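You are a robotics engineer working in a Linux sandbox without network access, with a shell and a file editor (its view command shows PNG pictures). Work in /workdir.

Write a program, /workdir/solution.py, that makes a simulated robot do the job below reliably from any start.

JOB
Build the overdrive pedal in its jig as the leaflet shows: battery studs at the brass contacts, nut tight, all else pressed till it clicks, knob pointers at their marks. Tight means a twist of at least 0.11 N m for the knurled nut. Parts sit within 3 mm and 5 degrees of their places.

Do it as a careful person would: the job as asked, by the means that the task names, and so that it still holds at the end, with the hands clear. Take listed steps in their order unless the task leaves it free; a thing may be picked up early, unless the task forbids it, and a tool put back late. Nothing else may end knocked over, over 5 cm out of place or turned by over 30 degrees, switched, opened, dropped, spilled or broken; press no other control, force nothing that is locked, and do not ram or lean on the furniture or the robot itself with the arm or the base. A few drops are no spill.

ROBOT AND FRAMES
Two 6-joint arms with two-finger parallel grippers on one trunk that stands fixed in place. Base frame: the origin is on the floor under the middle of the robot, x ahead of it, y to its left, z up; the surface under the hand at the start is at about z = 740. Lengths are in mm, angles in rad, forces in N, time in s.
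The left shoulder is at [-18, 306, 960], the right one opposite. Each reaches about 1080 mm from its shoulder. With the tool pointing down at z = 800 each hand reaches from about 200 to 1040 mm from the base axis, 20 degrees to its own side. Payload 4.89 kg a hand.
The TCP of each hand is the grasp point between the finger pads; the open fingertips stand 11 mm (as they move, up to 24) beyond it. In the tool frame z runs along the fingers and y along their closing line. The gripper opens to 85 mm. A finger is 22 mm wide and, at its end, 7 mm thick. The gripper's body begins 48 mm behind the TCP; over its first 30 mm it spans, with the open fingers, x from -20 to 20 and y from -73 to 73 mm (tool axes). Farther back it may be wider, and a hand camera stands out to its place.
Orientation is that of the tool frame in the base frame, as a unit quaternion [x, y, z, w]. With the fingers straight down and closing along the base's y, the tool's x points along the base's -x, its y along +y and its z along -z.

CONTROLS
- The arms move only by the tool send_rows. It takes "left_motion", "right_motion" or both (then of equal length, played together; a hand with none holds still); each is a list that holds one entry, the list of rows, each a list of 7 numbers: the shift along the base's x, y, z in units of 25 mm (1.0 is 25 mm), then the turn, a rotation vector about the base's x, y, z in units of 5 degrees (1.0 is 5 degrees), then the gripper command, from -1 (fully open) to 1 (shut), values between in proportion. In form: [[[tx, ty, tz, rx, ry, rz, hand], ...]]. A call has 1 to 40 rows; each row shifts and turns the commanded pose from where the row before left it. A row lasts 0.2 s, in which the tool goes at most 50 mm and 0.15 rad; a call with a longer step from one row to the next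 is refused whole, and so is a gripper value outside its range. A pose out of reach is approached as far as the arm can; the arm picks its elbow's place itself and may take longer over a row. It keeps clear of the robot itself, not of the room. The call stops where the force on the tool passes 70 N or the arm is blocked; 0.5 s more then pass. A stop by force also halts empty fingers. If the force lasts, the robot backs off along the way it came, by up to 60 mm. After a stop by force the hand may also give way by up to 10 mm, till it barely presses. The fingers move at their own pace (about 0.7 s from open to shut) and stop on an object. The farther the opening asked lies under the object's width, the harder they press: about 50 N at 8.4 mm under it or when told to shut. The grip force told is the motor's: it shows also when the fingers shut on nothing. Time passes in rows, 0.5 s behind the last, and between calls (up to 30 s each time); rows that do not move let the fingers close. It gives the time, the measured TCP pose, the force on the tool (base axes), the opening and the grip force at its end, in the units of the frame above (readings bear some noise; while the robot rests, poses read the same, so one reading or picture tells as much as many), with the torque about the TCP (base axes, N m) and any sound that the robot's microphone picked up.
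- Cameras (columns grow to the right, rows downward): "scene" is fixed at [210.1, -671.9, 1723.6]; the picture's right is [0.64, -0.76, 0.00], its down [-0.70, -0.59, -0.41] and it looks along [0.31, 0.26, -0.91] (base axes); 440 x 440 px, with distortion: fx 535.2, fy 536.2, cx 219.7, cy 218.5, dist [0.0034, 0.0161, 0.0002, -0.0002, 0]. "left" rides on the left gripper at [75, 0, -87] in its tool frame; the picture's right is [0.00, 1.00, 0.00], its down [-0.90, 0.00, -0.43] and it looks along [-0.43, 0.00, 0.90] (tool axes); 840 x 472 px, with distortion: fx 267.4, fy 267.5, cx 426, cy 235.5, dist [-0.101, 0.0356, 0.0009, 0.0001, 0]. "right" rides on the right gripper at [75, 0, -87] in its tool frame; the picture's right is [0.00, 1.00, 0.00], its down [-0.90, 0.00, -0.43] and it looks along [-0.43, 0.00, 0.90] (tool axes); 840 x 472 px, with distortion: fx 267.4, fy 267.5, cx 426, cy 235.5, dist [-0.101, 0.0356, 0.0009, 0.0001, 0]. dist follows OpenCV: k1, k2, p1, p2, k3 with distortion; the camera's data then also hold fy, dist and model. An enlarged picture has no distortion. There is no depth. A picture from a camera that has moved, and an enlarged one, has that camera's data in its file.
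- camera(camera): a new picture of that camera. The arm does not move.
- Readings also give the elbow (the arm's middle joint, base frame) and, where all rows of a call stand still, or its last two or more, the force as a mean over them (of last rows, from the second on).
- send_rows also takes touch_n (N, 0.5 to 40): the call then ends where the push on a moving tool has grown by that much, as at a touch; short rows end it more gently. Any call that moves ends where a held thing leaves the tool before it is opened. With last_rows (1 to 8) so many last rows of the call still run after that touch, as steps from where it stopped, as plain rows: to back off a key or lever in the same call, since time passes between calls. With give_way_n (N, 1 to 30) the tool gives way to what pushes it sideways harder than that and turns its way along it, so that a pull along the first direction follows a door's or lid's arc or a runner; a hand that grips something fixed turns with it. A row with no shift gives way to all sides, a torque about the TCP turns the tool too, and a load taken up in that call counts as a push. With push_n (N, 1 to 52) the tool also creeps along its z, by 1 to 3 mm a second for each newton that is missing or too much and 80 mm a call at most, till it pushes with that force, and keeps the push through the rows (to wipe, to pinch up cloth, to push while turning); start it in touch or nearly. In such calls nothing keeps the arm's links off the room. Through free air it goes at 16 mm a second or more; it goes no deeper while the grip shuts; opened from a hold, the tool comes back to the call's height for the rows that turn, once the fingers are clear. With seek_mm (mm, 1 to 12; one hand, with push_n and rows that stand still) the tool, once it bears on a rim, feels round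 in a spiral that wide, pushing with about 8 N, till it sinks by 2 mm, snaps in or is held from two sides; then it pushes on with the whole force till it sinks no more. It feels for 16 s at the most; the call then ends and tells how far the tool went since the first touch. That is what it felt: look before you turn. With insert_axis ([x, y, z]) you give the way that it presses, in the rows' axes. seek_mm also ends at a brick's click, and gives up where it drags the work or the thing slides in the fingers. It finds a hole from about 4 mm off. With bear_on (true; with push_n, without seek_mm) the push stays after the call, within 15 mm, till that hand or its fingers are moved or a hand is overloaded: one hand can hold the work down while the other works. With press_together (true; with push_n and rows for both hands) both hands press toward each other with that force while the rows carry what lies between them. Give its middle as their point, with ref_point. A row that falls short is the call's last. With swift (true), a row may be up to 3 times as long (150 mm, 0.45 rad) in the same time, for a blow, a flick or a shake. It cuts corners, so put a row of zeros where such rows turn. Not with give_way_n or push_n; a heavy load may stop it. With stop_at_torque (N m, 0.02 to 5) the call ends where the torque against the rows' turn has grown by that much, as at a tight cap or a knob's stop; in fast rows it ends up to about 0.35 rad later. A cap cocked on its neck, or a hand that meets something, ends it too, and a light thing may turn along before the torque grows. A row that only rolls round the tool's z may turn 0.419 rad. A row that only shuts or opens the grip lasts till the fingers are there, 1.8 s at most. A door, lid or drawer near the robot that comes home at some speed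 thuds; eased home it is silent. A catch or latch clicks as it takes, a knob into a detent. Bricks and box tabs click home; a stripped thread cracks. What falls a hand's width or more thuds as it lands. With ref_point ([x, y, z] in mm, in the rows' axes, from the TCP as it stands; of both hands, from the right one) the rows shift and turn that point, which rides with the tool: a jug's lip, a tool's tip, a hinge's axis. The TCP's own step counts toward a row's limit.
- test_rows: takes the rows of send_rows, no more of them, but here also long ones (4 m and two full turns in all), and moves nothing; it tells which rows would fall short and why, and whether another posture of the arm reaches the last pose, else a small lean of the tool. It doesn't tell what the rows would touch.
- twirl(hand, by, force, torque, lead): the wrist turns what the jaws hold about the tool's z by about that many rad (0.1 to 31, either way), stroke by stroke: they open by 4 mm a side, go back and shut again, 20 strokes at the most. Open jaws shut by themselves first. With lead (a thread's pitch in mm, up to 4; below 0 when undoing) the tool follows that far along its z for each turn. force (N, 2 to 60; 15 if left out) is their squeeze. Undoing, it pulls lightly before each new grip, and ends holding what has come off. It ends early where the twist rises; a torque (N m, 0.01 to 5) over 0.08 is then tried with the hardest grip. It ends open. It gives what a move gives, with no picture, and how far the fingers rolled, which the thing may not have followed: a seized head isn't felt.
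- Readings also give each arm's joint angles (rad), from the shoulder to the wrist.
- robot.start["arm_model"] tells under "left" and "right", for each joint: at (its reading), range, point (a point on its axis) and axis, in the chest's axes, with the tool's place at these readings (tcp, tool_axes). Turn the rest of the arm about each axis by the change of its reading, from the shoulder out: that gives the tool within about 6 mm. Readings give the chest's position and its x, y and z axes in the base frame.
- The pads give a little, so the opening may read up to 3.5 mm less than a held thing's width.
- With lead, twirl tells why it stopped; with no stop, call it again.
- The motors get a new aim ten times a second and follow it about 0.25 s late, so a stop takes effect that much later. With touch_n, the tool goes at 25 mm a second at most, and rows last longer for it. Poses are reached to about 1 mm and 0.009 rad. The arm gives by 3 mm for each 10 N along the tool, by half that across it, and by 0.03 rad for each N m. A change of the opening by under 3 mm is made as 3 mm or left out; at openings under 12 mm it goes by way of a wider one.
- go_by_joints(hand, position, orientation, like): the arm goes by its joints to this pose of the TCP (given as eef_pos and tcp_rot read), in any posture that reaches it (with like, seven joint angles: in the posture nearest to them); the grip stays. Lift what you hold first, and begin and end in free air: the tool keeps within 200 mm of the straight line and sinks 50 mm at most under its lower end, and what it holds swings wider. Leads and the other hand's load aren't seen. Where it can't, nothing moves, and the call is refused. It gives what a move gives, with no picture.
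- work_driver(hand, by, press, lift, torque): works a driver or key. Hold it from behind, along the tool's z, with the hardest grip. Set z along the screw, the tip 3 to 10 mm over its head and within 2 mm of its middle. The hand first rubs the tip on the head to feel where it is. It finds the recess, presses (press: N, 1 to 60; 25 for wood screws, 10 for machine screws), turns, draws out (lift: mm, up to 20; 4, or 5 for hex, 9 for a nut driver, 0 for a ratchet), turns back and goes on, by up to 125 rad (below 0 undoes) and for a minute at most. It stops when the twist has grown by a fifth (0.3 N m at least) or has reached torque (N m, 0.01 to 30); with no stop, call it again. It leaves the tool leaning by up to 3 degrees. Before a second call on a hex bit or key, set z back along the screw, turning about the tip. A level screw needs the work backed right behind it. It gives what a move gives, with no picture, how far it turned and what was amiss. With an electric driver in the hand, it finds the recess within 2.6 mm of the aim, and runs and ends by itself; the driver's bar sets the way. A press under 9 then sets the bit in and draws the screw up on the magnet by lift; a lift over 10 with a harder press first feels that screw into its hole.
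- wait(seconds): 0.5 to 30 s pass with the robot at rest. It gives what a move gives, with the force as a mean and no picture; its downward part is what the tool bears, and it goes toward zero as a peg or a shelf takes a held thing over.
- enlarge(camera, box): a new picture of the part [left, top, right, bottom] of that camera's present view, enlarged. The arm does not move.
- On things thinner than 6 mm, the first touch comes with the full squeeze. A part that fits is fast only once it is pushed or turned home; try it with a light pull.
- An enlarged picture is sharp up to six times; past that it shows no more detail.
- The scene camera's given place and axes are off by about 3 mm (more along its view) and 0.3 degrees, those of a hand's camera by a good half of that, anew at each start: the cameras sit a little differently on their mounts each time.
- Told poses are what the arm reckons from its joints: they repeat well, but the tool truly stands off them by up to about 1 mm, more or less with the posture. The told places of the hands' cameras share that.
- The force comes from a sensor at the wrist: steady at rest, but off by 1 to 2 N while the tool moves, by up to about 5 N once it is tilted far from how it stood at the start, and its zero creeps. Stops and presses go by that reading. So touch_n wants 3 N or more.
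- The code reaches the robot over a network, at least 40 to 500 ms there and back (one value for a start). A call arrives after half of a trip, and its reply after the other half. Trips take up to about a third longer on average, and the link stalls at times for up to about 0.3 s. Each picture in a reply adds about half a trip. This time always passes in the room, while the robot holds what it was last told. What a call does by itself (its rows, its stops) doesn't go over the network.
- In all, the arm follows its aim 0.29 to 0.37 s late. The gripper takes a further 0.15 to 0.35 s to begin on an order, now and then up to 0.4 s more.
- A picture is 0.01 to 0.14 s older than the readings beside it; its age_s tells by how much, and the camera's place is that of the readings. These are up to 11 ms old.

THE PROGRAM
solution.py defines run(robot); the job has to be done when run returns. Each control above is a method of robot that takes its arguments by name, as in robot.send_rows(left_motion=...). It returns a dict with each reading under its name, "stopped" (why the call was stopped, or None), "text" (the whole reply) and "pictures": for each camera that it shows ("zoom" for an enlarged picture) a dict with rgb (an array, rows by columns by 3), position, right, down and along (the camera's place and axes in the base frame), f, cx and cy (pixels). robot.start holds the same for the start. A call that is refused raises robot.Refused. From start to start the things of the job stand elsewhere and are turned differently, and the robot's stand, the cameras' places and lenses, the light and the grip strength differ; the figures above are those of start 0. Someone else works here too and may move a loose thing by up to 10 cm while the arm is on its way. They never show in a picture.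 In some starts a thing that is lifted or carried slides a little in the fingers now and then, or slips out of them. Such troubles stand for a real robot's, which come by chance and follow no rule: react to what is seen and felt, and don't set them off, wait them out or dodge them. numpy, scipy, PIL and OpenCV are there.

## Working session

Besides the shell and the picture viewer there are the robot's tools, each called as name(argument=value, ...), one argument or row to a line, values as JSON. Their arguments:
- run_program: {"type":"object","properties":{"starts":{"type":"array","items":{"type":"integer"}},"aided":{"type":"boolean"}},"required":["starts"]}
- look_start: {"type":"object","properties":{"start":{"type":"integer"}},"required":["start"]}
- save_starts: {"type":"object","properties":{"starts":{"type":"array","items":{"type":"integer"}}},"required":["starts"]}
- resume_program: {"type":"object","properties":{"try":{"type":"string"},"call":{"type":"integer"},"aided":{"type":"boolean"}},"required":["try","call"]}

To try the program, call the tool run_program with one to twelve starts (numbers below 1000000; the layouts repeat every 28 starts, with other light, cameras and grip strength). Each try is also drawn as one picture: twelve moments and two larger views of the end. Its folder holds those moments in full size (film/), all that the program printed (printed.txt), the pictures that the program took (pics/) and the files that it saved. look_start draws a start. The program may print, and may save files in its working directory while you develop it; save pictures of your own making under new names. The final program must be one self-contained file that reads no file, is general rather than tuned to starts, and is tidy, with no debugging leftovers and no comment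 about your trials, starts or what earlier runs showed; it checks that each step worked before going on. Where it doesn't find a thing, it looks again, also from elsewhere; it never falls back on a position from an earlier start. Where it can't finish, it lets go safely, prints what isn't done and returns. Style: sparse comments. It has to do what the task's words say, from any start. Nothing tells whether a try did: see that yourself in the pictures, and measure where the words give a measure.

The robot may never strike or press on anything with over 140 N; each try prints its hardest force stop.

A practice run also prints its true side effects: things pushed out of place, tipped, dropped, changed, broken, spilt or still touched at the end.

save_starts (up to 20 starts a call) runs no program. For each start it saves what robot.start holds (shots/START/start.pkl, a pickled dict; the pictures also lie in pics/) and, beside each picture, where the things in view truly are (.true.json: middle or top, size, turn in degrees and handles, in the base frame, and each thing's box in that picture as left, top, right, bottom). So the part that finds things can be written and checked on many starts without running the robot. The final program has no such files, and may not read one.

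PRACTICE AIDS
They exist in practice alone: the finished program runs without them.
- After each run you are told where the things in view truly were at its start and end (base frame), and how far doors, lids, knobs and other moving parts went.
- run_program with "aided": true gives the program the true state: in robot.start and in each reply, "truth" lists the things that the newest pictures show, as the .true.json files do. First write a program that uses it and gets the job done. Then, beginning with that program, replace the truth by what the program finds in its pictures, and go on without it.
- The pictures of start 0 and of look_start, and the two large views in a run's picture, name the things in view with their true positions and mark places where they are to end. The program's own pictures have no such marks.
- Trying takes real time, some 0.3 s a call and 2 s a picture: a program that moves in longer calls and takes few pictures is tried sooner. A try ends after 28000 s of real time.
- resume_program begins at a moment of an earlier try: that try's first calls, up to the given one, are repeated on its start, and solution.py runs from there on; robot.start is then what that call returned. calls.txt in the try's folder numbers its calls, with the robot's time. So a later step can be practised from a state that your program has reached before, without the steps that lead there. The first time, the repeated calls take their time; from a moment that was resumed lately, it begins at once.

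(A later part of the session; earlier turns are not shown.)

View /workdir/runs/022_start76/film.png

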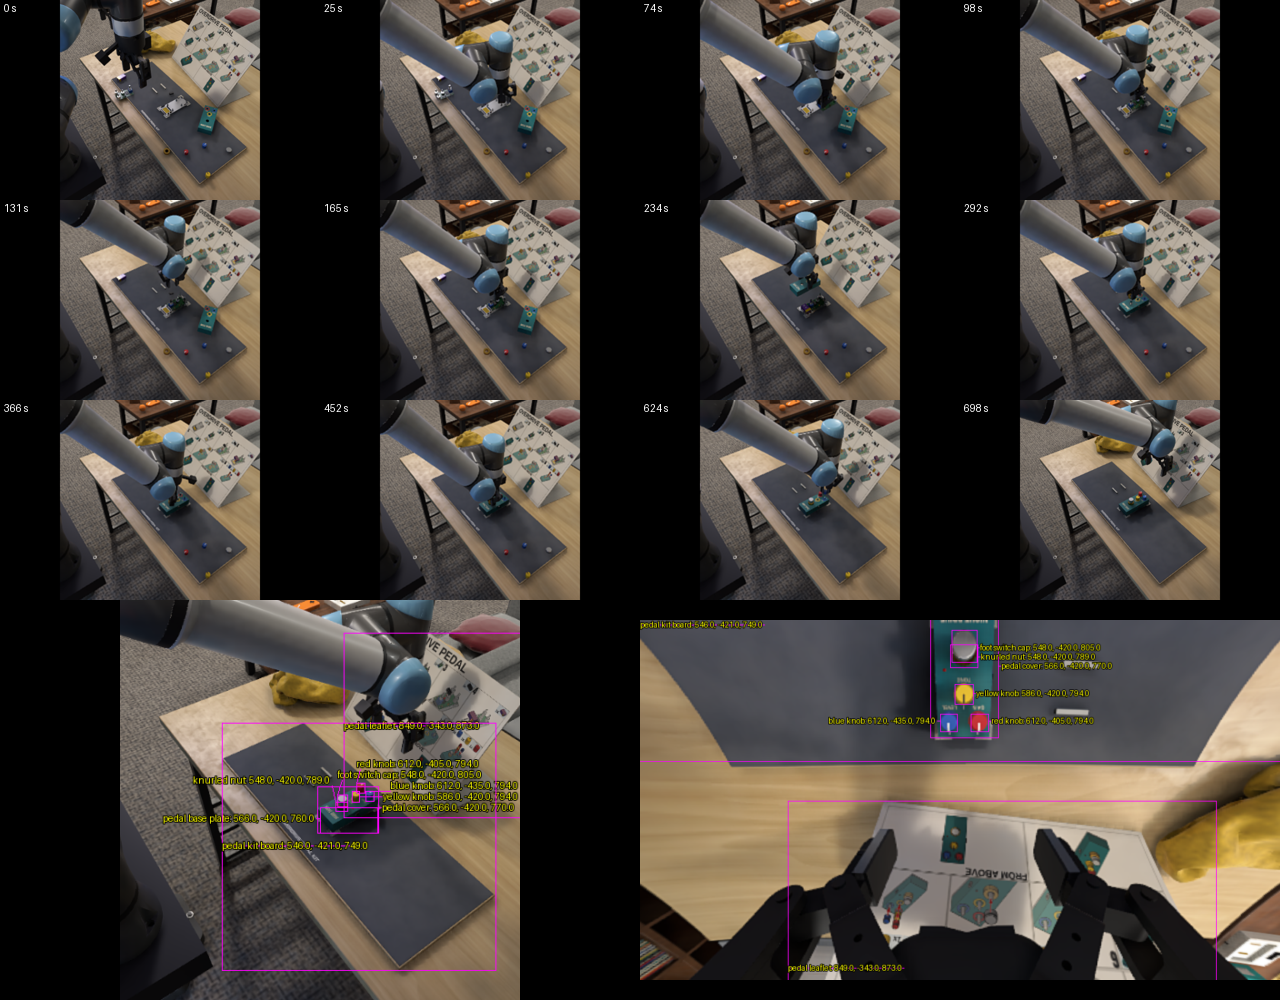

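```bash
cd /workdir && for s in 70 71 72 73 74 75 76 77 78 79 80 81; do echo "== $s"; awk '/^> lower cap/{f=1} /^< lower/{if(f)g=1} /^> close_look|^> grip red|^> to_seat red/{if(g){exit}} g' runs/022_start$s/log.txt | grep -E 'push_n|snap|^< (lower|sits|press)|touch_n.: 6' | cut -c1-170 | sed 's/send_rows//; s/lean 0 q6//'; done
```

```text
== 70
< lower cpu 0.3 [0.09, -0.17, 1.67] yaw 0.1 tilt 0.2
   #275 t405.7 r  4 {'push_n': 10} [447.6, -521.0, 825.1]  -0.59 F [-1.4, 0.5, 9.4] M 0.00 w 20.5 
   #276 t407.2 r  4 {'push_n': 20} [447.5, -521.3, 824.6]  -0.59 F [-0.4, 2.2, 19.0] M -0.00 w 20.5 
   #277 t408.7 r  4 {'push_n': 2} [447.6, -521.3, 824.9]  -0.59 F [0.3, -0.3, 1.4] M -0.01 w 20.5 
< sits cpu 0.1 True [448.2, -520.3, 803.4] yaw -90.7 tilt 0.1 TRUE [449.0, -521.0, 805.0] yaw 47.0 tilt 0
   #283 t417.4 r  13 {'touch_n': 6} [448.7, -520.2, 835.4]  -0.58 F [-0.1, -0.8, 1.1] M -0.04 w 0.0 stopped in row 13 (right hand): TOUCH
   #284 t418.9 r  4 {'push_n': 10} [448.7, -520.5, 835.3]  -0.58 F [-1.6, 0.1, 8.9] M -0.03 w 0.0 
   #285 t420.4 r  4 {'push_n': 20} [448.4, -520.4, 835.0]  -0.59 F [-0.6, -0.3, 21.1] M -0.04 w 0.0 
   #286 t421.8 r  4 {'push_n': 31} [448.0, -520.2, 834.0]  -0.59 F [-2.7, 3.5, 29.8] M -0.03 w 0.0 heard: snap
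   #287 t423.3 r  4 {'push_n': 2} [447.7, -520.4, 834.2]  -0.59 F [1.3, 0.2, 2.8] M -0.03 w 0.0 
< press cpu 0.1 True
< sits cpu 0.1 True [447.9, -520.5, 803.5] yaw -90.8 tilt 0.1 TRUE [449.0, -521.0, 804.0] yaw 48.0 tilt 0
== 71
< lower cpu 0.3 [-0.05, -0.1, 1.44] yaw 0.1 tilt 0.1
   #320 t517.4 r  4 {'push_n': 10} [500.1, -471.4, 825.6]  -0.41 F [-1.2, 1.5, 8.5] M 0.00 w 20.8 
   #321 t519.0 r  4 {'push_n': 20} [500.0, -471.4, 825.4]  -0.41 F [-2.1, 2.1, 20.5] M 0.00 w 20.8 
   #322 t520.6 r  4 {'push_n': 2} [499.5, -471.3, 825.7]  -0.41 F [0.8, 0.6, 3.4] M 0.01 w 20.8 
< sits cpu 0.1 True [499.6, -471.1, 804.1] yaw -90.6 tilt 0.1 TRUE [499.0, -471.0, 805.0] yaw -55.0 tilt 0
   #328 t531.0 r  13 {'touch_n': 6} [499.9, -471.5, 835.2]  -0.41 F [0.9, 0.6, 1.7] M 0.01 w 0.0 stopped in row 13 (right hand): TOUCH
   #329 t532.7 r  4 {'push_n': 10} [500.2, -471.6, 835.0]  -0.41 F [-0.4, 0.9, 10.0] M 0.01 w 0.0 
   #330 t534.3 r  4 {'push_n': 20} [500.2, -471.4, 834.8]  -0.41 F [-0.9, 0.8, 20.3] M 0.00 w 0.0 
   #331 t535.9 r  4 {'push_n': 31} [499.8, -471.2, 833.8]  -0.41 F [-3.3, 1.4, 30.9] M 0.00 w 0.0 heard: snap
   #332 t537.6 r  4 {'push_n': 2} [499.7, -470.5, 834.2]  -0.41 F [1.6, -1.4, 2.7] M -0.00 w 0.0 
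< press cpu 0.1 True
< sits cpu 0.1 True [499.4, -471.3, 804.1] yaw -90.7 tilt 0.1 TRUE [499.0, -471.0, 804.0] yaw -55.0 tilt 0
== 72
< lower cpu 0.3 [-0.11, 0.19, 1.06] yaw 0.1 tilt 0.1
   #280 t469.3 r  4 {'push_n': 10} [449.3, -421.0, 824.8]  -0.35 F [-0.2, 0.6, 9.2] M 0.04 w 20.8 
   #281 t470.9 r  4 {'push_n': 20} [449.3, -420.9, 824.7]  -0.35 F [-1.3, 0.1, 19.8] M 0.04 w 20.8 
   #282 t472.6 r  4 {'push_n': 2} [449.1, -420.7, 824.9]  -0.35 F [-0.4, 0.8, 3.7] M 0.03 w 20.8 
< sits cpu 0.1 True [448.8, -421.0, 804.0] yaw -90.3 tilt 0.2 TRUE [449.0, -421.0, 805.0] yaw 86.0 tilt 0
   #288 t482.9 r  13 {'touch_n': 6} [448.9, -421.4, 835.6]  -0.36 F [0.0, 0.4, 1.8] M 0.03 w 0.0 stopped in row 13 (right hand): TOUCH
   #289 t484.6 r  4 {'push_n': 10} [448.7, -421.2, 835.4] lean 1 q6 -0.35 F [0.1, 0.0, 8.8] M 0.04 w 0.0 
   #290 t486.2 r  4 {'push_n': 20} [448.8, -421.2, 835.1] lean 1 q6 -0.35 F [-1.8, -0.3, 19.3] M 0.03 w 0.0 
   #291 t487.8 r  4 {'push_n': 31} [448.2, -421.5, 833.9]  -0.35 F [-3.4, 1.1, 30.8] M 0.04 w 0.0 heard: snap
   #292 t489.5 r  4 {'push_n': 2} [448.1, -421.4, 834.2] lean 1 q6 -0.36 F [2.3, -0.5, 3.7] M 0.04 w 0.0 
< press cpu 0.1 True
< sits cpu 0.1 True [448.6, -420.8, 804.1] yaw -90.4 tilt 0.2 TRUE [449.0, -421.0, 804.0] yaw 86.0 tilt 0
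== 73
< lower cpu 0.3 [-0.07, -0.39, 1.9] yaw -0.2 tilt 0.0
   #258 t430.7 r  4 {'push_n': 10} [757.1, -52.0, 826.2]  -0.46 F [-1.4, -0.1, 9.7] M 0.04 w 20.4 
   #259 t432.3 r  4 {'push_n': 20} [756.5, -51.9, 825.1]  -0.46 F [-2.2, -1.3, 19.2] M 0.02 w 20.4 heard: snap
   #260 t433.9 r  4 {'push_n': 2} [756.5, -51.9, 825.1]  -0.46 F [2.6, 1.2, 2.5] M 0.03 w 20.4 
< sits cpu 0.1 True [756.8, -51.6, 804.1] yaw -45.3 tilt 0.1 TRUE [757.0, -51.0, 804.0] yaw -4.0 tilt 0
== 74
< lower cpu 0.3 [0.07, 0.28, 1.33] yaw 0.1 tilt 0.1
   #317 t493.3 r  4 {'push_n': 10} [499.5, -471.0, 825.2]  -0.42 F [-0.1, -0.2, 10.4] M 0.02 w 20.9 
   #318 t494.8 r  4 {'push_n': 20} [499.2, -471.1, 824.4]  -0.42 F [-1.8, 0.5, 18.3] M 0.02 w 20.9 heard: snap
   #319 t496.3 r  4 {'push_n': 2} [499.2, -471.1, 824.4]  -0.42 F [2.5, -0.6, 3.0] M 0.02 w 20.9 
< sits cpu 0.1 True [498.9, -471.3, 804.1] yaw -90.2 tilt 0.1 TRUE [499.0, -471.0, 804.0] yaw -30.0 tilt 0
== 75
< lower cpu 0.3 [0.01, 0.15, 1.45] yaw 0.1 tilt 0.1
   #302 t542.6 r  4 {'push_n': 10} [757.5, -51.2, 825.7]  -0.46 F [-1.6, 0.3, 9.6] M 0.00 w 20.8 
   #303 t544.4 r  4 {'push_n': 20} [757.5, -51.2, 825.6]  -0.45 F [-2.9, 0.2, 19.1] M 0.01 w 20.8 
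   #304 t546.1 r  4 {'push_n': 2} [756.8, -51.0, 825.8]  -0.45 F [1.4, 0.3, 2.9] M 0.01 w 20.8 
< sits cpu 0.1 True [757.1, -51.3, 804.2] yaw -45.4 tilt 0.1 TRUE [756.0, -51.0, 805.0] yaw 138.0 tilt 0
   #310 t557.3 r  13 {'touch_n': 6} [757.8, -51.0, 835.5]  -0.46 F [-0.1, 1.1, 1.1] M 0.01 w 0.0 stopped in row 13 (right hand): TOUCH
   #311 t559.0 r  4 {'push_n': 10} [757.4, -51.4, 835.2]  -0.46 F [0.5, 1.2, 10.1] M 0.01 w 0.0 
   #312 t560.8 r  4 {'push_n': 20} [757.5, -51.1, 835.1] lean 1 q6 -0.46 F [-0.7, 0.2, 19.4] M 0.01 w 0.0 
   #313 t562.6 r  4 {'push_n': 31} [757.5, -51.4, 834.0] lean 1 q6 -0.46 F [-2.6, -2.4, 29.1] M 0.01 w 0.0 heard: snap
   #314 t564.4 r  4 {'push_n': 2} [757.1, -51.3, 834.2]  -0.46 F [0.0, 0.2, 3.2] M 0.01 w 0.0 
< press cpu 0.1 True
< sits cpu 0.1 True [757.0, -51.5, 804.3] yaw -45.5 tilt 0.1 TRUE [757.0, -51.0, 804.0] yaw 138.0 tilt 0
== 76
< lower cpu 0.3 [0.26, 0.13, 1.69] yaw -0.1 tilt 0.1
   #284 t540.8 r  4 {'push_n': 10} [549.1, -420.5, 825.6]  -0.27 F [-1.6, -0.5, 10.3] M 0.02 w 20.7 
   #285 t542.8 r  4 {'push_n': 20} [549.1, -420.2, 825.3]  -0.27 F [-2.5, -0.7, 19.9] M 0.02 w 20.7 
   #286 t544.7 r  4 {'push_n': 2} [548.3, -420.4, 825.6]  -0.27 F [0.9, 0.3, 3.3] M 0.01 w 20.7 
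   #287 t546.5 r  1  [548.6, -420.7, 824.8]  -0.28 F [-0.3, -0.2, 0.9] M 0.01 w 30.0 heard: snap
< sits cpu 0.1 True [548.8, -419.8, 804.0] yaw -90.5 tilt 0.1 TRUE [549.0, -421.0, 805.0] yaw 57.0 tilt 0
== 77
< lower cpu 0.3 [-0.06, 0.38, 1.48] yaw 0.1 tilt 0.4
   #271 t426.7 r  4 {'push_n': 10} [600.2, -419.9, 825.4]  -0.25 F [-0.7, -0.5, 10.4] M -0.00 w 20.9 
   #272 t428.2 r  4 {'push_n': 20} [600.1, -420.2, 825.3]  -0.26 F [-2.0, 1.4, 19.7] M -0.00 w 20.9 
   #273 t429.7 r  4 {'push_n': 2} [599.5, -419.9, 825.8]  -0.25 F [0.5, -0.8, 1.6] M -0.01 w 20.9 
   #274 t431.0 r  1  [599.4, -419.7, 824.2]  -0.25 F [0.5, -0.4, -0.8] M -0.01 w 29.6 heard: snap
< sits cpu 0.1 True [599.5, -420.4, 804.1] yaw -89.8 tilt 0.1 TRUE [599.0, -420.0, 805.0] yaw 58.0 tilt 0
== 78
< lower cpu 0.3 [-0.05, 0.13, 1.03] yaw 0.0 tilt 0.2
   #310 t520.6 r  4 {'push_n': 10} [756.3, 19.7, 824.8] lean 1 q6 -0.38 F [-1.4, 1.7, 9.3] M 0.01 w 20.8 
   #311 t522.1 r  4 {'push_n': 20} [756.3, 19.9, 824.6] lean 1 q6 -0.38 F [-2.4, -0.9, 20.0] M -0.00 w 20.8 
   #312 t523.7 r  4 {'push_n': 2} [755.8, 19.9, 824.9] lean 1 q6 -0.38 F [1.1, 1.1, 2.6] M -0.00 w 20.8 
< sits cpu 0.1 True [757.0, 20.4, 803.7] yaw -45.2 tilt 0.1 TRUE [756.0, 20.0, 805.0] yaw 101.0 tilt 0
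   #318 t532.8 r  13 {'touch_n': 6} [757.2, 20.1, 834.2]  -0.38 F [-0.8, -0.3, 1.0] M 0.01 w 0.0 stopped in row 13 (right hand): TOUCH
   #319 t534.3 r  4 {'push_n': 10} [757.5, 20.2, 834.0]  -0.38 F [-1.3, -0.4, 10.7] M 0.00 w 0.0 
   #320 t535.8 r  4 {'push_n': 20} [757.7, 20.4, 833.8]  -0.38 F [-2.9, -1.1, 19.7] M 0.02 w 0.0 
   #321 t537.4 r  4 {'push_n': 31} [756.9, 20.2, 832.8]  -0.38 F [-3.6, -1.9, 30.5] M 0.01 w 0.0 heard: snap
   #322 t538.9 r  4 {'push_n': 2} [756.4, 20.1, 833.1]  -0.38 F [1.1, 0.4, 3.0] M -0.01 w 0.0 
< press cpu 0.1 True
< sits cpu 0.1 True [756.7, 20.3, 803.7] yaw -45.1 tilt 0.1 TRUE [756.0, 20.0, 804.0] yaw 101.0 tilt 0
== 79
< lower cpu 0.3 [-0.42, 0.03, 1.34] yaw -0.2 tilt 0.2
   #274 t526.9 r  4 {'push_n': 10} [500.0, -521.5, 825.4]  -0.52 F [0.2, -0.4, 8.2] M -0.00 w 20.8 
   #275 t528.8 r  4 {'push_n': 20} [499.9, -521.7, 825.2]  -0.54 F [-0.5, -0.2, 18.0] M -0.00 w 20.8 
   #276 t530.7 r  4 {'push_n': 2} [500.2, -521.6, 825.5]  -0.54 F [-0.2, -1.0, 2.8] M 0.00 w 20.8 
< sits cpu 0.1 True [499.6, -521.5, 804.4] yaw -90.1 tilt 0.1 TRUE [499.0, -521.0, 805.0] yaw -92.0 tilt 0
   #282 t542.1 r  13 {'touch_n': 6} [499.7, -521.4, 835.0]  -0.52 F [0.3, -0.8, 1.4] M -0.00 w 0.0 stopped in row 13 (right hand): TOUCH
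   #283 t543.9 r  4 {'push_n': 10} [500.2, -521.5, 834.8]  -0.52 F [-1.0, -0.6, 8.3] M -0.00 w 0.0 
   #284 t545.8 r  4 {'push_n': 20} [500.1, -521.6, 834.6] lean 1 q6 -0.52 F [-2.0, 0.7, 20.1] M -0.00 w 0.0 
   #285 t547.7 r  4 {'push_n': 31} [499.8, -521.5, 833.4] lean 1 q6 -0.52 F [-3.6, 1.4, 31.2] M -0.00 w 0.0 heard: snap
   #286 t549.6 r  4 {'push_n': 2} [499.6, -521.5, 833.7]  -0.52 F [1.8, -1.3, 3.8] M -0.01 w 0.0 
< press cpu 0.1 True
< sits cpu 0.1 True [499.4, -521.9, 804.4] yaw -90.1 tilt 0.2 TRUE [500.0, -521.0, 804.0] yaw -92.0 tilt 0
== 80
< lower cpu 0.3 [-0.0, 0.06, 0.86] yaw 0.1 tilt 0.1
   #279 t518.0 r  4 {'push_n': 10} [548.7, -420.0, 824.3]  -1.85 F [1.6, -0.1, 8.0] M -0.01 w 20.4 
   #280 t519.8 r  4 {'push_n': 20} [548.8, -420.1, 824.1]  -1.85 F [0.4, 0.4, 18.0] M -0.02 w 20.4 
   #281 t521.6 r  4 {'push_n': 2} [548.9, -420.1, 824.4] lean 1 q6 -1.85 F [0.4, 0.2, 1.1] M -0.01 w 20.4 
< sits cpu 0.1 True [548.5, -420.2, 803.8] yaw -90.6 tilt 0.2 TRUE [549.0, -421.0, 805.0] yaw -46.0 tilt 0
   #287 t532.8 r  13 {'touch_n': 6} [547.8, -420.2, 834.5]  -1.84 F [0.9, 0.5, 1.3] M -0.02 w 0.0 stopped in row 13 (right hand): TOUCH
   #288 t534.6 r  4 {'push_n': 10} [548.2, -420.2, 834.3]  -1.84 F [-0.9, 0.8, 8.3] M -0.01 w 0.0 
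   #289 t536.4 r  4 {'push_n': 20} [548.2, -420.3, 834.1]  -1.84 F [-1.7, 2.6, 20.5] M -0.01 w 0.0 
   #290 t538.2 r  4 {'push_n': 31} [547.6, -419.9, 833.0] lean 1 q6 -1.84 F [-2.8, 0.8, 29.8] M -0.02 w 0.0 heard: snap
   #291 t540.0 r  4 {'push_n': 2} [547.8, -419.6, 833.3]  -1.84 F [1.8, -1.4, 3.1] M -0.01 w 0.0 
< press cpu 0.1 True
< sits cpu 0.1 True [548.8, -420.0, 803.8] yaw -90.6 tilt 0.3 TRUE [549.0, -421.0, 804.0] yaw -46.0 tilt 0
== 81
< lower cpu 0.3 [0.21, -0.14, 1.34] yaw 0.1 tilt 0.1
   #367 t537.0 r  4 {'push_n': 10} [757.2, -51.8, 825.5]  -0.47 F [-1.4, -2.0, 9.7] M 0.01 w 20.9 
   #368 t538.5 r  4 {'push_n': 20} [757.2, -52.0, 825.4]  -0.47 F [-2.9, -1.0, 20.9] M -0.00 w 20.9 
   #369 t540.0 r  4 {'push_n': 2} [756.6, -52.1, 825.6]  -0.47 F [2.4, -0.3, 2.8] M -0.00 w 20.9 
< sits cpu 0.1 True [756.4, -51.4, 803.8] yaw -45.1 tilt 0.1 TRUE [757.0, -52.0, 805.0] yaw 163.0 tilt 0
   #375 t549.4 r  13 {'touch_n': 6} [756.3, -50.7, 835.1]  -0.47 F [0.7, -1.3, 1.8] M -0.01 w 0.0 stopped in row 13 (right hand): TOUCH
   #376 t551.0 r  4 {'push_n': 10} [756.6, -50.9, 834.9]  -0.47 F [-0.9, -0.4, 10.4] M -0.00 w 0.0 
   #377 t552.5 r  4 {'push_n': 20} [756.5, -50.9, 834.7]  -0.47 F [-0.9, -0.2, 19.5] M -0.01 w 0.0 
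   #378 t554.0 r  4 {'push_n': 31} [756.2, -50.9, 833.5] lean 1 q6 -0.47 F [-1.7, -0.2, 28.8] M -0.00 w 0.0 heard: snap
   #379 t555.5 r  4 {'push_n': 2} [755.7, -51.5, 833.6]  -0.47 F [1.3, -0.7, 2.2] M -0.01 w 0.0 
< press cpu 0.1 True
< sits cpu 0.1 True [756.4, -51.3, 803.8] yaw -45.1 tilt 0.2 TRUE [757.0, -51.0, 804.0] yaw 163.0 tilt 0
```

```bash
cd /workdir && for f in runs/02[02]_start*/log.txt; do grep -H -B1 'snap' $f | grep -B1 -E 'send_rows [0-9]+  \[|touch_n|push_n.: 2\}|enlarge|wait' | grep -B1 snap | cut -c1-200; done; echo; for s in 70 71 72 75 78 79 80 81; do awk '/^> lower cap/{f=1} /^< lower/{if(f)g=1} /^> sits/{if(g){exit}} g' runs/022_start$s/log.txt | tail -n 3 | head -n 2 | cut -c1-150; done; sed -n '/^> sits cap/,$p' runs/022_start76/log.txt | grep -o 'TRUE.*' | head -3
```

```text
runs/022_start76/log.txt-   #286 t544.7 r send_rows 4 {'push_n': 2} [548.3, -420.4, 825.6] lean 0 q6 -0.27 F [0.9, 0.3, 3.3] M 0.01 w 20.7 
runs/022_start76/log.txt:   #287 t546.5 r send_rows 1  [548.6, -420.7, 824.8] lean 0 q6 -0.28 F [-0.3, -0.2, 0.9] M 0.01 w 30.0 heard: snap
runs/022_start77/log.txt-   #273 t429.7 r send_rows 4 {'push_n': 2} [599.5, -419.9, 825.8] lean 0 q6 -0.25 F [0.5, -0.8, 1.6] M -0.01 w 20.9 
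runs/022_start77/log.txt:   #274 t431.0 r send_rows 1  [599.4, -419.7, 824.2] lean 0 q6 -0.25 F [0.5, -0.4, -0.8] M -0.01 w 29.6 heard: snap

   #277 t408.7 r send_rows 4 {'push_n': 2} [447.6, -521.3, 824.9] lean 0 q6 -0.59 F [0.3, -0.3, 1.4] M -0.01 w 20.5 
   #278 t410.1 r send_rows 1  [447.4, -521.2, 823.6] lean 0 q6 -0.59 F [0.5, -0.1, 0.7] M -0.02 w 29.5 
   #322 t520.6 r send_rows 4 {'push_n': 2} [499.5, -471.3, 825.7] lean 0 q6 -0.41 F [0.8, 0.6, 3.4] M 0.01 w 20.8 
   #323 t522.1 r send_rows 1  [499.4, -471.4, 824.5] lean 0 q6 -0.41 F [0.5, 1.2, -0.1] M 0.00 w 29.6 
   #282 t472.6 r send_rows 4 {'push_n': 2} [449.1, -420.7, 824.9] lean 0 q6 -0.35 F [-0.4, 0.8, 3.7] M 0.03 w 20.8 
   #283 t474.2 r send_rows 1  [449.1, -420.5, 824.1] lean 0 q6 -0.35 F [-0.3, 0.5, 0.8] M 0.02 w 29.6 
   #304 t546.1 r send_rows 4 {'push_n': 2} [756.8, -51.0, 825.8] lean 0 q6 -0.45 F [1.4, 0.3, 2.9] M 0.01 w 20.8 
   #305 t547.7 r send_rows 1  [756.9, -51.0, 824.7] lean 0 q6 -0.45 F [-0.5, 0.5, 0.6] M 0.01 w 30.0 
   #312 t523.7 r send_rows 4 {'push_n': 2} [755.8, 19.9, 824.9] lean 1 q6 -0.38 F [1.1, 1.1, 2.6] M -0.00 w 20.8 
   #313 t525.0 r send_rows 1  [755.8, 19.9, 823.8] lean 0 q6 -0.38 F [-0.5, -0.3, 0.4] M -0.00 w 29.4 
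   #276 t530.7 r send_rows 4 {'push_n': 2} [500.2, -521.6, 825.5] lean 0 q6 -0.54 F [-0.2, -1.0, 2.8] M 0.00 w 20.8 
   #277 t532.4 r send_rows 1  [499.3, -521.5, 824.3] lean 0 q6 -0.54 F [0.5, -0.7, 0.5] M 0.01 w 29.5 
   #281 t521.6 r send_rows 4 {'push_n': 2} [548.9, -420.1, 824.4] lean 1 q6 -1.85 F [0.4, 0.2, 1.1] M -0.01 w 20.4 
   #282 t523.2 r send_rows 1  [548.9, -420.0, 824.4] lean 1 q6 -1.85 F [0.5, 0.1, 0.9] M -0.00 w 29.3 
   #369 t540.0 r send_rows 4 {'push_n': 2} [756.6, -52.1, 825.6] lean 0 q6 -0.47 F [2.4, -0.3, 2.8] M -0.00 w 20.9 
   #370 t541.3 r send_rows 1  [757.0, -52.8, 824.5] lean 0 q6 -0.47 F [0.6, -1.0, 0.5] M 0.01 w 29.7 
TRUE [549.0, -421.0, 805.0] yaw 57.0 tilt 0
TRUE [459.0, -632.0, 759.0] yaw 85.0 tilt 0
TRUE [613.0, -406.0, 831.0] yaw -91.0 tilt 1
```

```bash
cd /workdir && cat dev/tr.sh; dev/tr.sh 022 70 9 14 | cut -c1-220; dev/tr.sh 022 71 9 14 | cut -c1-220
```

```text
#!/bin/bash
# usage: tr.sh run start before after [nth]
grep -v enlarge runs/$1_start$2/log.txt | cut -c1-${W:-200} | grep -B$3 -A$4 -m${5:-9} '^!!' | grep -v 'pedal is built'
< grip cpu 0.1 [-0.54, 0.0, 28.55] yaw -99.2 tilt 179.6
   #303 t443.0 r send_rows 4 {'touch_n': 12} [472.5, -674.2, 799.9] lean 0 q6 -0.89 F [-0.2, -0.7, -0.4] M -0.03 w 15.8 
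> lower red knob
   #304 t444.3 r send_rows 3  [472.4, -673.7, 849.5] lean 0 q6 -0.89 F [-0.3, -0.8, -0.6] M -0.04 w 13.7 
   #305 t446.0 r send_rows 5  [510.8, -505.8, 849.9] lean 0 q6 -0.31 F [-0.4, -1.3, 0.2] M -0.03 w 13.3 
> check_hold
      support in check_hold: 0.14 at [512.04, -505.91, 821.21] yaw -94.2 tilt 0.4
      support in check_hold: 0.17 at [522.1, -508.11, 824.66] yaw -94.7 tilt 19.2
< check_hold cpu 0.1 False [-1.05, -0.0, 28.55] yaw -96.0 tilt 179.6 centre [ 512.1 -505.9  829.5] TRUE [510.0, -506.0, 876.0] yaw -78.0 tilt 7
!! red knob: it has slipped in the fingers
> free_hand
   #307 t447.9 r send_rows 5 {'touch_n': 12} [510.9, -506.2, 872.5] lean 0 q6 -0.31 F [0.0, -0.3, -0.4] M -0.04 w 13.3 
> put_down
   #308 t449.6 r send_rows 5  [355.5, -518.9, 849.5] lean 0 q6 -0.88 F [0.3, -0.7, 0.5] M -0.03 w 13.3 
   #309 t450.9 r send_rows 3  [355.4, -519.5, 795.6] lean 0 q6 -0.89 F [-0.5, -0.3, 0.6] M -0.01 w 13.3 
   #310 t453.6 r send_rows 10 {'touch_n': 4} [355.7, -519.7, 776.9] lean 0 q6 -0.88 F [-0.6, -0.8, 0.5] M -0.00 w 13.3 
   #311 t454.9 r send_rows 1  [355.8, -519.7, 776.8] lean 0 q6 -0.88 F [-0.7, -0.7, 0.3] M -0.01 w 25.2 
   #312 t457.4 r send_rows 9 {'touch_n': 12} [355.5, -519.4, 822.1] lean 0 q6 -0.88 F [-0.2, -0.9, -0.3] M -0.02 w 25.2 
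< put_down cpu 0.1 [357.1, -519.6, 756.5] yaw -78.1 tilt 0.0
< free_hand cpu 0.1 
> refit_jig
   #313 t458.5 r send_rows 2  [355.4, -519.1, 832.4] lean 0 q6 -0.88 F [-0.1, -0.6, -0.3] M -0.03 w 25.2 
   #314 t460.6 r send_rows 7  [377.1, -521.3, 1077.5] lean 10 q6 -0.82 F [0.1, -0.8, -0.4] M -0.06 w 85.3 
> calibrate
--
   #359 t514.0 r send_rows 2  [517.7, -718.2, 824.6] lean 0 q6 -0.96 F [0.0, -0.5, 0.4] M -0.01 w 26.6 
      support in grip: 0.65 at [517.49, -718.74, 750.72] yaw 36.8 tilt 0.0
   #361 t516.8 r send_rows 10 {'touch_n': 7} [517.0, -718.7, 779.6] lean 0 q6 -0.96 F [-0.4, -0.4, 0.9] M -0.01 w 26.6 
   #362 t518.1 r send_rows 1  [517.0, -718.7, 779.6] lean 0 q6 -0.96 F [-0.3, -0.2, 0.8] M 0.00 w 15.8 
< grip cpu 0.1 [-0.66, 0.05, 28.88] yaw 151.1 tilt 179.6
   #363 t519.6 r send_rows 4 {'touch_n': 12} [517.0, -718.7, 799.2] lean 0 q6 -0.96 F [0.0, -0.4, -0.2] M -0.02 w 15.8 
> lower blue knob
   #364 t520.9 r send_rows 3  [517.2, -719.1, 850.0] lean 0 q6 -0.96 F [-0.5, -0.4, 0.2] M 0.00 w 15.8 
   #365 t523.2 r send_rows 19  [514.7, -634.3, 850.8] lean 0 q6 0.18 F [-0.4, -0.8, 0.6] M -0.03 w 0.0 stopped in row 9 (right hand): the held thing left the tool
!! blue knob: a move ended early: stopped in row 9 (right hand): the held thing left the tool; the commanded pose is now the measured one
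> free_hand
   #366 t524.7 r send_rows 1  [514.6, -634.3, 851.0] lean 0 q6 0.18 F [-0.2, -1.1, 0.7] M -0.03 w 24.8 
   #367 t527.1 r send_rows 9 {'touch_n': 12} [514.5, -634.2, 896.2] lean 0 q6 0.18 F [-0.4, -0.2, 0.0] M -0.02 w 24.8 
< free_hand cpu 0.0 
> refit_jig
   #368 t529.7 r send_rows 9  [376.8, -520.7, 1077.4] lean 10 q6 -0.83 F [0.2, -0.8, -0.6] M -0.04 w 85.3 
> calibrate
   #375 t533.6 r send_rows 10  [439.8, -564.3, 842.6] lean 0 q6 -1.74 F [-0.7, -0.1, 0.5] M -0.02 w 85.3 
   #377 t536.4 r send_rows 10  [513.2, -519.8, 883.4] lean 0 q6 -0.51 F [-0.5, -0.2, 0.3] M -0.04 w 85.3 
   #379 t539.2 r send_rows 10  [439.6, -475.0, 843.2] lean 0 q6 0.55 F [-0.1, -0.7, 0.7] M -0.04 w 85.3 
< calibrate cpu 1.0 [465.61, -520.69, 751.01] yaw -90.4 tilt 0.0 mount [-0.02 -0.31  0.31]
< refit_jig cpu 1.8 [466.95, -519.01, 750.71] yaw -90.0 tilt 0.3
> close_look blue knob
   #381 t542.8 r send_rows 10  [540.5, -534.6, 842.5] lean 0 q6 -0.51 F [-0.6, -0.3, -0.1] M -0.01 w 85.3 
--
> sits yellow knob
> sight_plate
      support in sight_plate: 0.48 at [465.6, -520.68, 751.51] yaw -90.3 tilt 0.2
< sight_plate cpu 0.1 [465.6, -520.68, 751.51] yaw -90.3 tilt 0.2
      support in sits: 0.68 at [485.43, -520.93, 787.4] yaw -90.7 tilt 0.2
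< sits cpu 0.2 True [485.5, -520.9, 795.5] yaw -90.7 tilt 0.2 TRUE [486.0, -521.0, 794.0] yaw -90.0 tilt 0
> point yellow knob
< point cpu 0.0 [485.5, -520.9, 795.5] yaw -90.7 tilt 0.2
   #502 t737.4 r send_rows 12 {'touch_n': 12} [569.3, -521.4, 923.6] lean 0 q6 -0.46 F [0.2, -1.6, 0.2] M -0.02 w 85.3 
   #113 t190.1 r send_rows 2  [573.8, -621.8, 830.4] lean 0 q6 0.77 F [-0.2, 0.4, 0.3] M -0.01 w 67.1 
      support in grip: 0.73 at [574.44, -621.07, 751.15] yaw 10.6 tilt 0.1
   #115 t193.3 r send_rows 10 {'touch_n': 7} [574.3, -621.3, 785.0] lean 0 q6 0.77 F [0.0, 0.3, 0.6] M 0.00 w 67.1 
   #116 t195.5 r send_rows 1  [574.2, -621.3, 785.1] lean 0 q6 0.77 F [-0.5, 0.3, 0.6] M -0.02 w 55.9 
< grip cpu 0.1 [0.21, -0.23, 33.95] yaw 89.9 tilt 179.6
   #117 t197.2 r send_rows 4 {'touch_n': 12} [574.0, -620.9, 804.3] lean 0 q6 0.77 F [0.0, 0.4, -1.3] M -0.02 w 55.9 
> lower cover
   #118 t198.6 r send_rows 3  [574.3, -621.1, 855.3] lean 0 q6 0.77 F [0.0, 0.5, -0.8] M -0.02 w 55.9 
   #119 t200.2 r send_rows 15  [559.6, -600.3, 855.5] lean 0 q6 1.23 F [0.2, -0.1, -0.4] M -0.01 w 12.5 stopped in row 4 (right hand): the held thing left the tool
!! cover: a move ended early: stopped in row 4 (right hand): the held thing left the tool; the commanded pose is now the measured one
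> free_hand
   #120 t202.0 r send_rows 1  [559.6, -600.3, 855.5] lean 0 q6 1.23 F [0.2, 0.6, 0.1] M -0.02 w 64.5 
   #121 t204.7 r send_rows 9 {'touch_n': 12} [559.4, -600.1, 900.5] lean 0 q6 1.23 F [0.1, 0.1, -0.7] M -0.01 w 64.5 
< free_hand cpu 0.0 
> refit_jig
   #122 t208.7 r send_rows 16  [422.9, -469.6, 1080.3] lean 10 q6 -0.57 F [-0.2, 0.5, 0.1] M -0.00 w 85.3 
> calibrate
   #129 t214.2 r send_rows 10  [488.3, -517.9, 847.2] lean 0 q6 -1.58 F [0.1, 0.2, 0.8] M -0.02 w 85.3 
   #131 t217.5 r send_rows 10  [559.3, -471.5, 886.7] lean 0 q6 -0.37 F [-0.3, 1.2, -0.5] M -0.01 w 85.3 
   #133 t220.7 r send_rows 10  [488.6, -423.6, 846.8] lean 0 q6 0.72 F [0.4, 0.1, 0.0] M -0.01 w 85.3 
< calibrate cpu 0.7 [516.97, -471.91, 751.04] yaw -90.0 tilt 0.1 mount [-2.55  0.4   3.73]
< refit_jig cpu 1.3 [516.72, -471.85, 751.01] yaw -90.0 tilt 0.2
> close_look cover
   #135 t224.5 r send_rows 10  [582.0, -500.2, 912.0] lean 0 q6 -0.41 F [-0.4, 0.5, 0.4] M -0.02 w 85.3 
--
< grip cpu 0.1 [-0.33, -0.06, 28.94] yaw -152.6 tilt 179.9
   #379 t611.9 r send_rows 4 {'touch_n': 12} [571.2, -711.5, 799.7] lean 0 q6 -0.77 F [0.3, 0.8, -0.9] M -0.01 w 16.1 
> lower blue knob
   #380 t613.4 r send_rows 3  [571.0, -711.4, 850.4] lean 0 q6 -0.77 F [1.0, 0.8, -1.1] M -0.01 w 13.5 
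   #381 t616.2 r send_rows 10  [562.3, -486.2, 852.2] lean 0 q6 0.70 F [0.7, 0.7, -1.1] M 0.01 w 13.3 
> check_hold
      support in check_hold: 0.09 at [563.11, -487.43, 823.2] yaw -89.9 tilt 0.2
      support in check_hold: 0.13 at [561.41, -484.01, 822.86] yaw -90.6 tilt 13.4
< check_hold cpu 0.1 False [-1.11, -0.13, 28.94] yaw -153.1 tilt 179.9 centre [ 562.9 -487.2  831.4] TRUE [562.0, -487.0, 878.0] yaw -85.0 tilt 3
!! blue knob: it has slipped in the fingers
> free_hand
   #383 t618.5 r send_rows 5 {'touch_n': 12} [562.6, -486.7, 874.4] lean 0 q6 0.70 F [0.3, 0.8, -0.7] M -0.01 w 13.3 
> put_down
   #384 t621.4 r send_rows 10  [405.9, -441.4, 850.3] lean 0 q6 -0.47 F [0.2, 0.8, -0.6] M -0.00 w 13.3 
   #385 t622.9 r send_rows 3  [406.1, -441.6, 796.3] lean 0 q6 -0.47 F [0.5, 0.8, -0.4] M 0.00 w 13.3 
   #386 t625.7 r send_rows 10 {'touch_n': 4} [406.0, -441.7, 777.3] lean 0 q6 -0.47 F [0.1, 1.1, -0.5] M 0.01 w 13.3 
   #387 t627.1 r send_rows 1  [406.0, -441.7, 777.3] lean 0 q6 -0.47 F [0.1, 1.3, -0.1] M 0.01 w 24.7 
   #388 t629.8 r send_rows 9 {'touch_n': 12} [405.6, -441.4, 822.3] lean 0 q6 -0.47 F [-0.2, 0.7, -0.9] M -0.02 w 24.7 
< put_down cpu 0.1 [407.2, -441.7, 756.5] yaw -26.3 tilt 0.0
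< free_hand cpu 0.1 
> refit_jig
   #389 t631.0 r send_rows 2  [405.9, -441.5, 832.1] lean 0 q6 -0.47 F [0.4, 1.1, -1.4] M -0.02 w 24.7 
   #390 t633.3 r send_rows 7  [422.6, -470.3, 1081.1] lean 10 q6 -0.57 F [0.3, 0.6, -0.5] M -0.00 w 84.8 
> calibrate
--
> sits yellow knob
> sight_plate
      support in sight_plate: 0.55 at [517.78, -471.82, 751.16] yaw -90.1 tilt 0.2
< sight_plate cpu 0.1 [517.78, -471.82, 751.16] yaw -90.1 tilt 0.2
      support in sits: 0.70 at [537.69, -471.9, 786.56] yaw -90.5 tilt 0.2
< sits cpu 0.2 True [537.8, -471.9, 794.7] yaw -90.5 tilt 0.2 TRUE [537.0, -471.0, 794.0] yaw -90.0 tilt 0
> point yellow knob
< point cpu 0.0 [537.8, -471.9, 794.7] yaw -90.5 tilt 0.2
   #476 t762.5 r send_rows 12 {'touch_n': 12} [618.7, -472.1, 927.6] lean 0 q6 -0.33 F [-0.1, 1.3, -0.7] M -0.01 w 85.3 
```

```bash
cd /workdir && dev/tr.sh 022 74 9 3 | cut -c1-220; dev/tr.sh 022 81 9 10 | cut -c1-220; cat dev/mkres.py; cat dev/e4.py | head -40
```

```text
< grip cpu 0.1 [-0.44, -0.24, 34.25] yaw -90.0 tilt 179.6
   #136 t216.0 r send_rows 4 {'touch_n': 12} [402.7, -678.8, 805.0] lean 0 q6 0.59 F [-0.9, -0.1, -1.2] M 0.00 w 56.2 
> lower cover
   #137 t217.3 r send_rows 3  [402.8, -678.2, 855.5] lean 0 q6 0.59 F [0.3, 0.3, -1.5] M 0.00 w 56.2 
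   #138 t220.8 r send_rows 14  [514.3, -406.5, 856.7] lean 1 q6 -0.28 F [-0.7, -1.2, -0.4] M 0.01 w 56.2 
> check_hold
      support in check_hold: 0.32 at [513.34, -405.75, 822.41] yaw -90.2 tilt 0.2
      support in check_hold: 0.56 at [514.16, -406.85, 817.79] yaw -89.9 tilt 0.6
< check_hold cpu 0.1 False [0.1, -0.73, 38.86] yaw -89.9 tilt 179.2 centre [ 514.  -406.9  831.8] TRUE [515.0, -407.0, 831.0] yaw -90.0 tilt 1
!! cover: it has slipped in the fingers
> free_hand
   #140 t224.4 r send_rows 13 {'touch_n': 12} [514.6, -406.6, 918.1] lean 1 q6 -0.28 F [-0.1, -0.1, -1.3] M 0.01 w 56.2 
> put_down
--
> sits yellow knob
> sight_plate
      support in sight_plate: 0.56 at [516.66, -471.55, 751.66] yaw -89.9 tilt 0.2
< sight_plate cpu 0.1 [516.66, -471.55, 751.66] yaw -89.9 tilt 0.2
      support in sits: 0.74 at [536.53, -471.62, 787.06] yaw -90.2 tilt 0.2
< sits cpu 0.2 True [536.6, -471.6, 795.2] yaw -90.2 tilt 0.2 TRUE [537.0, -472.0, 794.0] yaw -90.0 tilt 0
> point yellow knob
< point cpu 0.0 [536.6, -471.6, 795.2] yaw -90.2 tilt 0.2
   #422 t645.4 r send_rows 12 {'touch_n': 12} [621.4, -471.5, 921.7] lean 0 q6 -0.33 F [-0.4, -0.4, -0.4] M 0.01 w 85.3 
   #91 t133.3 r send_rows 6  [573.7, 45.1, 832.0] lean 0 q6 0.29 F [0.7, 0.0, 0.6] M 0.01 w 56.8 
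   #92 t134.4 r send_rows 2  [573.6, 44.9, 828.2] lean 0 q6 0.29 F [0.5, -0.4, 0.4] M 0.03 w 56.8 
      support in grip: 0.61 at [572.71, 45.88, 751.11] yaw -75.9 tilt 0.0
   #94 t137.1 r send_rows 9 {'touch_n': 7} [572.7, 44.8, 783.6] lean 0 q6 0.29 F [-0.2, -0.3, 0.8] M 0.00 w 56.8 
   #95 t139.4 r send_rows 1  [572.7, 44.8, 784.3] lean 0 q6 0.29 F [0.3, -0.7, 2.8] M 0.00 w 44.0 
< grip cpu 0.1 [-0.35, 1.07, 33.18] yaw -90.0 tilt 179.8
   #96 t141.0 r send_rows 4 {'touch_n': 12} [572.8, 44.6, 803.6] lean 0 q6 0.29 F [0.3, -0.9, -0.4] M -0.03 w 44.0 
> lower battery
   #97 t141.6 r send_rows 3  [572.5, 44.5, 810.3] lean 0 q6 0.29 F [0.8, -1.1, 0.1] M 0.01 w 5.3 stopped in row 1 (right hand): the held thing left the tool
!! battery: a move ended early: stopped in row 1 (right hand): the held thing left the tool; the commanded pose is now the measured one
> free_hand
   #98 t143.1 r send_rows 1  [572.6, 44.5, 810.1] lean 0 q6 0.29 F [0.6, -1.1, -0.3] M 0.00 w 54.8 
   #99 t145.6 r send_rows 9 {'touch_n': 12} [572.3, 44.6, 855.1] lean 0 q6 0.29 F [0.7, -1.1, -0.1] M -0.01 w 54.8 
< free_hand cpu 0.0 
> refit_jig
   #100 t148.0 r send_rows 8  [707.3, -101.1, 1077.8] lean 10 q6 -0.54 F [0.0, -1.0, 0.2] M -0.01 w 85.1 
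> calibrate
   #107 t152.1 r send_rows 10  [780.8, -86.2, 843.0] lean 0 q6 -1.57 F [0.6, -0.5, 1.0] M 0.01 w 85.1 
   #109 t155.0 r send_rows 10  [802.3, -5.8, 882.6] lean 0 q6 -0.43 F [0.6, -1.0, 0.5] M -0.00 w 85.1 
   #111 t157.9 r send_rows 10  [718.9, -27.3, 842.8] lean 0 q6 0.62 F [0.9, -0.7, 0.3] M -0.01 w 85.1 
--
   #118 t167.0 r send_rows 2  [574.3, 44.0, 828.6] lean 0 q6 0.35 F [-0.2, -0.5, 0.6] M 0.01 w 56.3 
      support in grip: 0.59 at [574.68, 45.14, 751.41] yaw -79.3 tilt 0.0
   #120 t169.7 r send_rows 9 {'touch_n': 7} [575.3, 44.4, 783.8] lean 0 q6 0.35 F [0.6, -1.1, 0.9] M 0.02 w 56.3 
   #121 t171.8 r send_rows 1  [575.4, 44.6, 784.6] lean 0 q6 0.35 F [1.0, -1.2, 1.3] M -0.01 w 44.0 
< grip cpu 0.1 [0.52, 1.19, 33.19] yaw -90.0 tilt 179.6
   #122 t173.3 r send_rows 4 {'touch_n': 12} [575.4, 43.9, 803.8] lean 0 q6 0.35 F [0.5, -1.0, 0.0] M -0.01 w 44.0 
> lower battery
   #123 t174.7 r send_rows 3  [575.4, 43.7, 853.7] lean 0 q6 0.35 F [0.9, -0.2, -0.3] M -0.04 w 44.0 
   #124 t176.7 r send_rows 6  [735.6, -68.0, 855.1] lean 0 q6 -0.47 F [0.5, -0.1, 0.1] M -0.02 w 0.0 stopped in row 6 (right hand): the held thing left the tool
!! battery: a move ended early: stopped in row 6 (right hand): the held thing left the tool; the commanded pose is now the measured one
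> free_hand
   #125 t178.4 r send_rows 1  [735.6, -68.2, 854.9] lean 0 q6 -0.47 F [0.8, -0.1, -0.2] M -0.01 w 53.9 
   #126 t180.9 r send_rows 9 {'touch_n': 12} [735.6, -67.9, 900.1] lean 0 q6 -0.47 F [0.4, -0.2, -0.1] M -0.03 w 54.3 
< free_hand cpu 0.0 
> refit_jig
   #127 t182.8 r send_rows 6  [706.9, -101.1, 1076.8] lean 10 q6 -0.54 F [0.5, -0.9, 0.1] M 0.02 w 85.1 
> calibrate
   #134 t186.9 r send_rows 10  [780.3, -88.0, 842.4] lean 0 q6 -1.57 F [0.5, -0.4, 1.0] M 0.01 w 85.1 
   #136 t189.8 r send_rows 10  [801.7, -5.3, 882.1] lean 0 q6 -0.44 F [0.6, -1.2, 0.8] M 0.00 w 85.1 
   #138 t192.7 r send_rows 10  [719.1, -26.0, 842.6] lean 0 q6 0.63 F [1.1, -0.2, 0.9] M -0.01 w 85.1 
--
< grip cpu 0.1 [0.05, -0.07, 26.26] yaw 39.6 tilt 179.8
   #326 t476.8 r send_rows 4 {'touch_n': 12} [866.9, -304.6, 797.2] lean 0 q6 -0.55 F [1.0, -0.3, -0.1] M -0.01 w 20.5 
> lower cap
   #327 t478.1 r send_rows 3  [866.9, -304.8, 846.9] lean 0 q6 -0.55 F [1.0, -1.4, 0.1] M -0.02 w 20.5 
   #328 t480.4 r send_rows 8  [757.2, -51.5, 848.5] lean 0 q6 -0.47 F [1.6, -1.2, -0.1] M -0.00 w 20.0 
> check_hold
      support in check_hold: 0.51 at [755.85, -52.62, 822.01] yaw -174.5 tilt 0.3
      support in check_hold: 0.67 at [757.09, -51.24, 818.83] yaw -174.5 tilt 0.2
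< check_hold cpu 0.1 False [0.09, 0.34, 29.45] yaw 39.6 tilt 179.9 centre [757.  -51.3 825.1] TRUE [757.0, -51.0, 826.0] yaw -60.0 tilt 0
!! cap: it has slipped in the fingers
> free_hand
   #330 t482.2 r send_rows 4 {'touch_n': 12} [757.2, -51.5, 867.0] lean 0 q6 -0.47 F [0.8, -0.9, -0.4] M -0.02 w 20.0 
> put_down
   #331 t483.8 r send_rows 4  [711.9, -137.5, 850.5] lean 0 q6 -0.30 F [0.8, -0.9, -0.3] M -0.01 w 20.0 
   #332 t485.1 r send_rows 3  [711.6, -137.6, 796.6] lean 0 q6 -0.30 F [0.7, -0.1, 0.6] M -0.00 w 20.0 
   #333 t488.0 r send_rows 10 {'touch_n': 4} [711.2, -137.5, 779.8] lean 0 q6 -0.30 F [-0.2, -1.7, 1.4] M 0.02 w 20.0 stopped in row 10 (right hand): TOUCH
   #334 t489.3 r send_rows 1  [711.2, -137.5, 779.8] lean 0 q6 -0.30 F [-0.1, -1.6, 0.7] M 0.01 w 29.3 
   #335 t491.8 r send_rows 9 {'touch_n': 12} [711.6, -137.6, 825.1] lean 0 q6 -0.30 F [-0.4, -0.1, 0.6] M -0.02 w 29.3 
< put_down cpu 0.1 [711.1, -137.3, 756.4] yaw 170.1 tilt 0.0
< free_hand cpu 0.1 
--
> sits yellow knob
> sight_plate
      support in sight_plate: 0.54 at [769.29, -38.66, 751.68] yaw -45.0 tilt 0.2
< sight_plate cpu 0.1 [769.29, -38.66, 751.68] yaw -45.0 tilt 0.2
      support in sits: 0.64 at [783.34, -24.82, 786.39] yaw -44.1 tilt 0.1
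< sits cpu 0.2 True [783.4, -24.7, 794.5] yaw -44.1 tilt 0.1 TRUE [784.0, -25.0, 794.0] yaw -44.0 tilt 0
> point yellow knob
< point cpu 0.0 [783.4, -24.7, 794.5] yaw -44.1 tilt 0.1
   #509 t752.9 r send_rows 12 {'touch_n': 12} [824.4, 14.6, 922.7] lean 0 q6 -0.41 F [1.1, -1.3, -0.4] M -0.01 w 85.1 
# usage: ./py dev/mkres.py START -> writes dev/_res.py with the start data that a resumed try lacks
import sys,pickle,numpy as np
s=pickle.load(open(f'/workdir/shots/{sys.argv[1]}/start.pkl','rb'))
def pl(o):
    if isinstance(o,dict): return {k:pl(v) for k,v in o.items() if k!='rgb'}
    if isinstance(o,(list,tuple,np.ndarray)): return [pl(v) for v in o]
    if isinstance(o,np.generic): return o.item()
    return o
d={k:pl(s[k]) for k in ('arm_model','pictures','chest position','chest axes')}
open('/workdir/dev/_res.py','w').write('RES='+repr(d)+'''
def patch(robot):
    print('start keys',[k for k in robot.start])
    for k,v in RES.items():
        if k=='pictures' or k not in robot.start: robot.start[k]=v
    for c in ('left','right'): robot.start['pictures'][c]['rgb']=np.zeros((472,840,3),np.uint8)
def show(T): return f'{np.round(T[:3,3],2)} yaw {np.degrees(heading(T[:3,0])):.1f} tilt {np.degrees(angle(T[:3,2],Z)):.1f}'
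def extra(r):
    return ' | '.join(l for l in r['text'].split('\\n') if not l.startswith(('left','right_','chest','t:','right joints')))+f" [t {r['t']} F {r['right_wrist_force']} M {r['right_moment']} w {r['right_grip_width']} ff {r['right_finger_force']}]"
''')
print(list(s.keys()))

MAXT,MAXS=30,520
def tell(B,p,tag):
    B.arm.view(apply(B.plate@p.seat,p.shape.centre),p.radius+8); log('**',tag,p.name,_tr(p),'snaps',B.arm.snaps,'pops',B.arm.pops)
def regrip(B,p):
    arm=B.arm; goal=B.plate@p.seat@B.grasp.tool; goal=pose(goal[:3,3],arm.aim[:3,:3])
    arm.move(shifted(goal,Z*30),goal,step=5,touch_n=7); arm.trim(goal,0.7); z=B.twist(); arm.set_width(0); return z
def _run(robot):
    B=Builder(robot); B.look_round(robot.start); B.install(B.parts[0])
    for p,err in ((B.parts[8],0),(B.parts[6],15),(B.parts[7],40)):
        try:
            B.setbacks=0
            for _ in range(3):
                B.inspect(p); plan=B.to_seat(p,B.arm)
                if plan: break
                B.relocate(p)
            grasp,seat=plan; arm=B.arm
            B.pick(p,grasp); B.lower(seat@turn(Z*err*DEG)); s0=arm.snaps
            tell(B,p,f'lowered err {err}')
            for f in (12,22):
                if arm.snaps==s0: arm.push(f); tell(B,p,f'pushed {f}')
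            arm.push(2); tell(B,p,'eased')
            arm.set_width(grasp.release); B.hold(None); tell(B,p,'opened'); B.rise(45); tell(B,p,'risen')
            p.pose=B.plate@seat; p.doubt=0
            if arm.snaps==s0:
                back=arm.aim
                B.press(p,seat,s0+1); tell(B,p,'pressed'); B.travel(back,grasp.release)
            if arm.snaps>s0 and err<30:
                z=regrip(B,p); tell(B,p,'regripped')
                sgn=1 if arm.wrist<2 else -1
                for k in range(4):
                    arm.roll(sgn*0.07,0.035,stop_at_torque=0.12); tell(B,p,f'rolled {sgn} twist {B.twist()-z:.3f}')
                arm.set_width(grasp.release); tell(B,p,'opened'); B.rise(45); tell(B,p,'risen')
                if err:
                    regrip(B,p); n=arm.pops
                    for k in range(8):
                        if arm.pops==n: arm.move(shifted(arm.aim,Z*2),step=1); tell(B,p,'pulled')
                    if arm.pops>n:
                        arm.move(shifted(arm.aim,-Z*25),step=2.5,touch_n=6); s0=arm.snaps
                        for f in (12,22,32):
```

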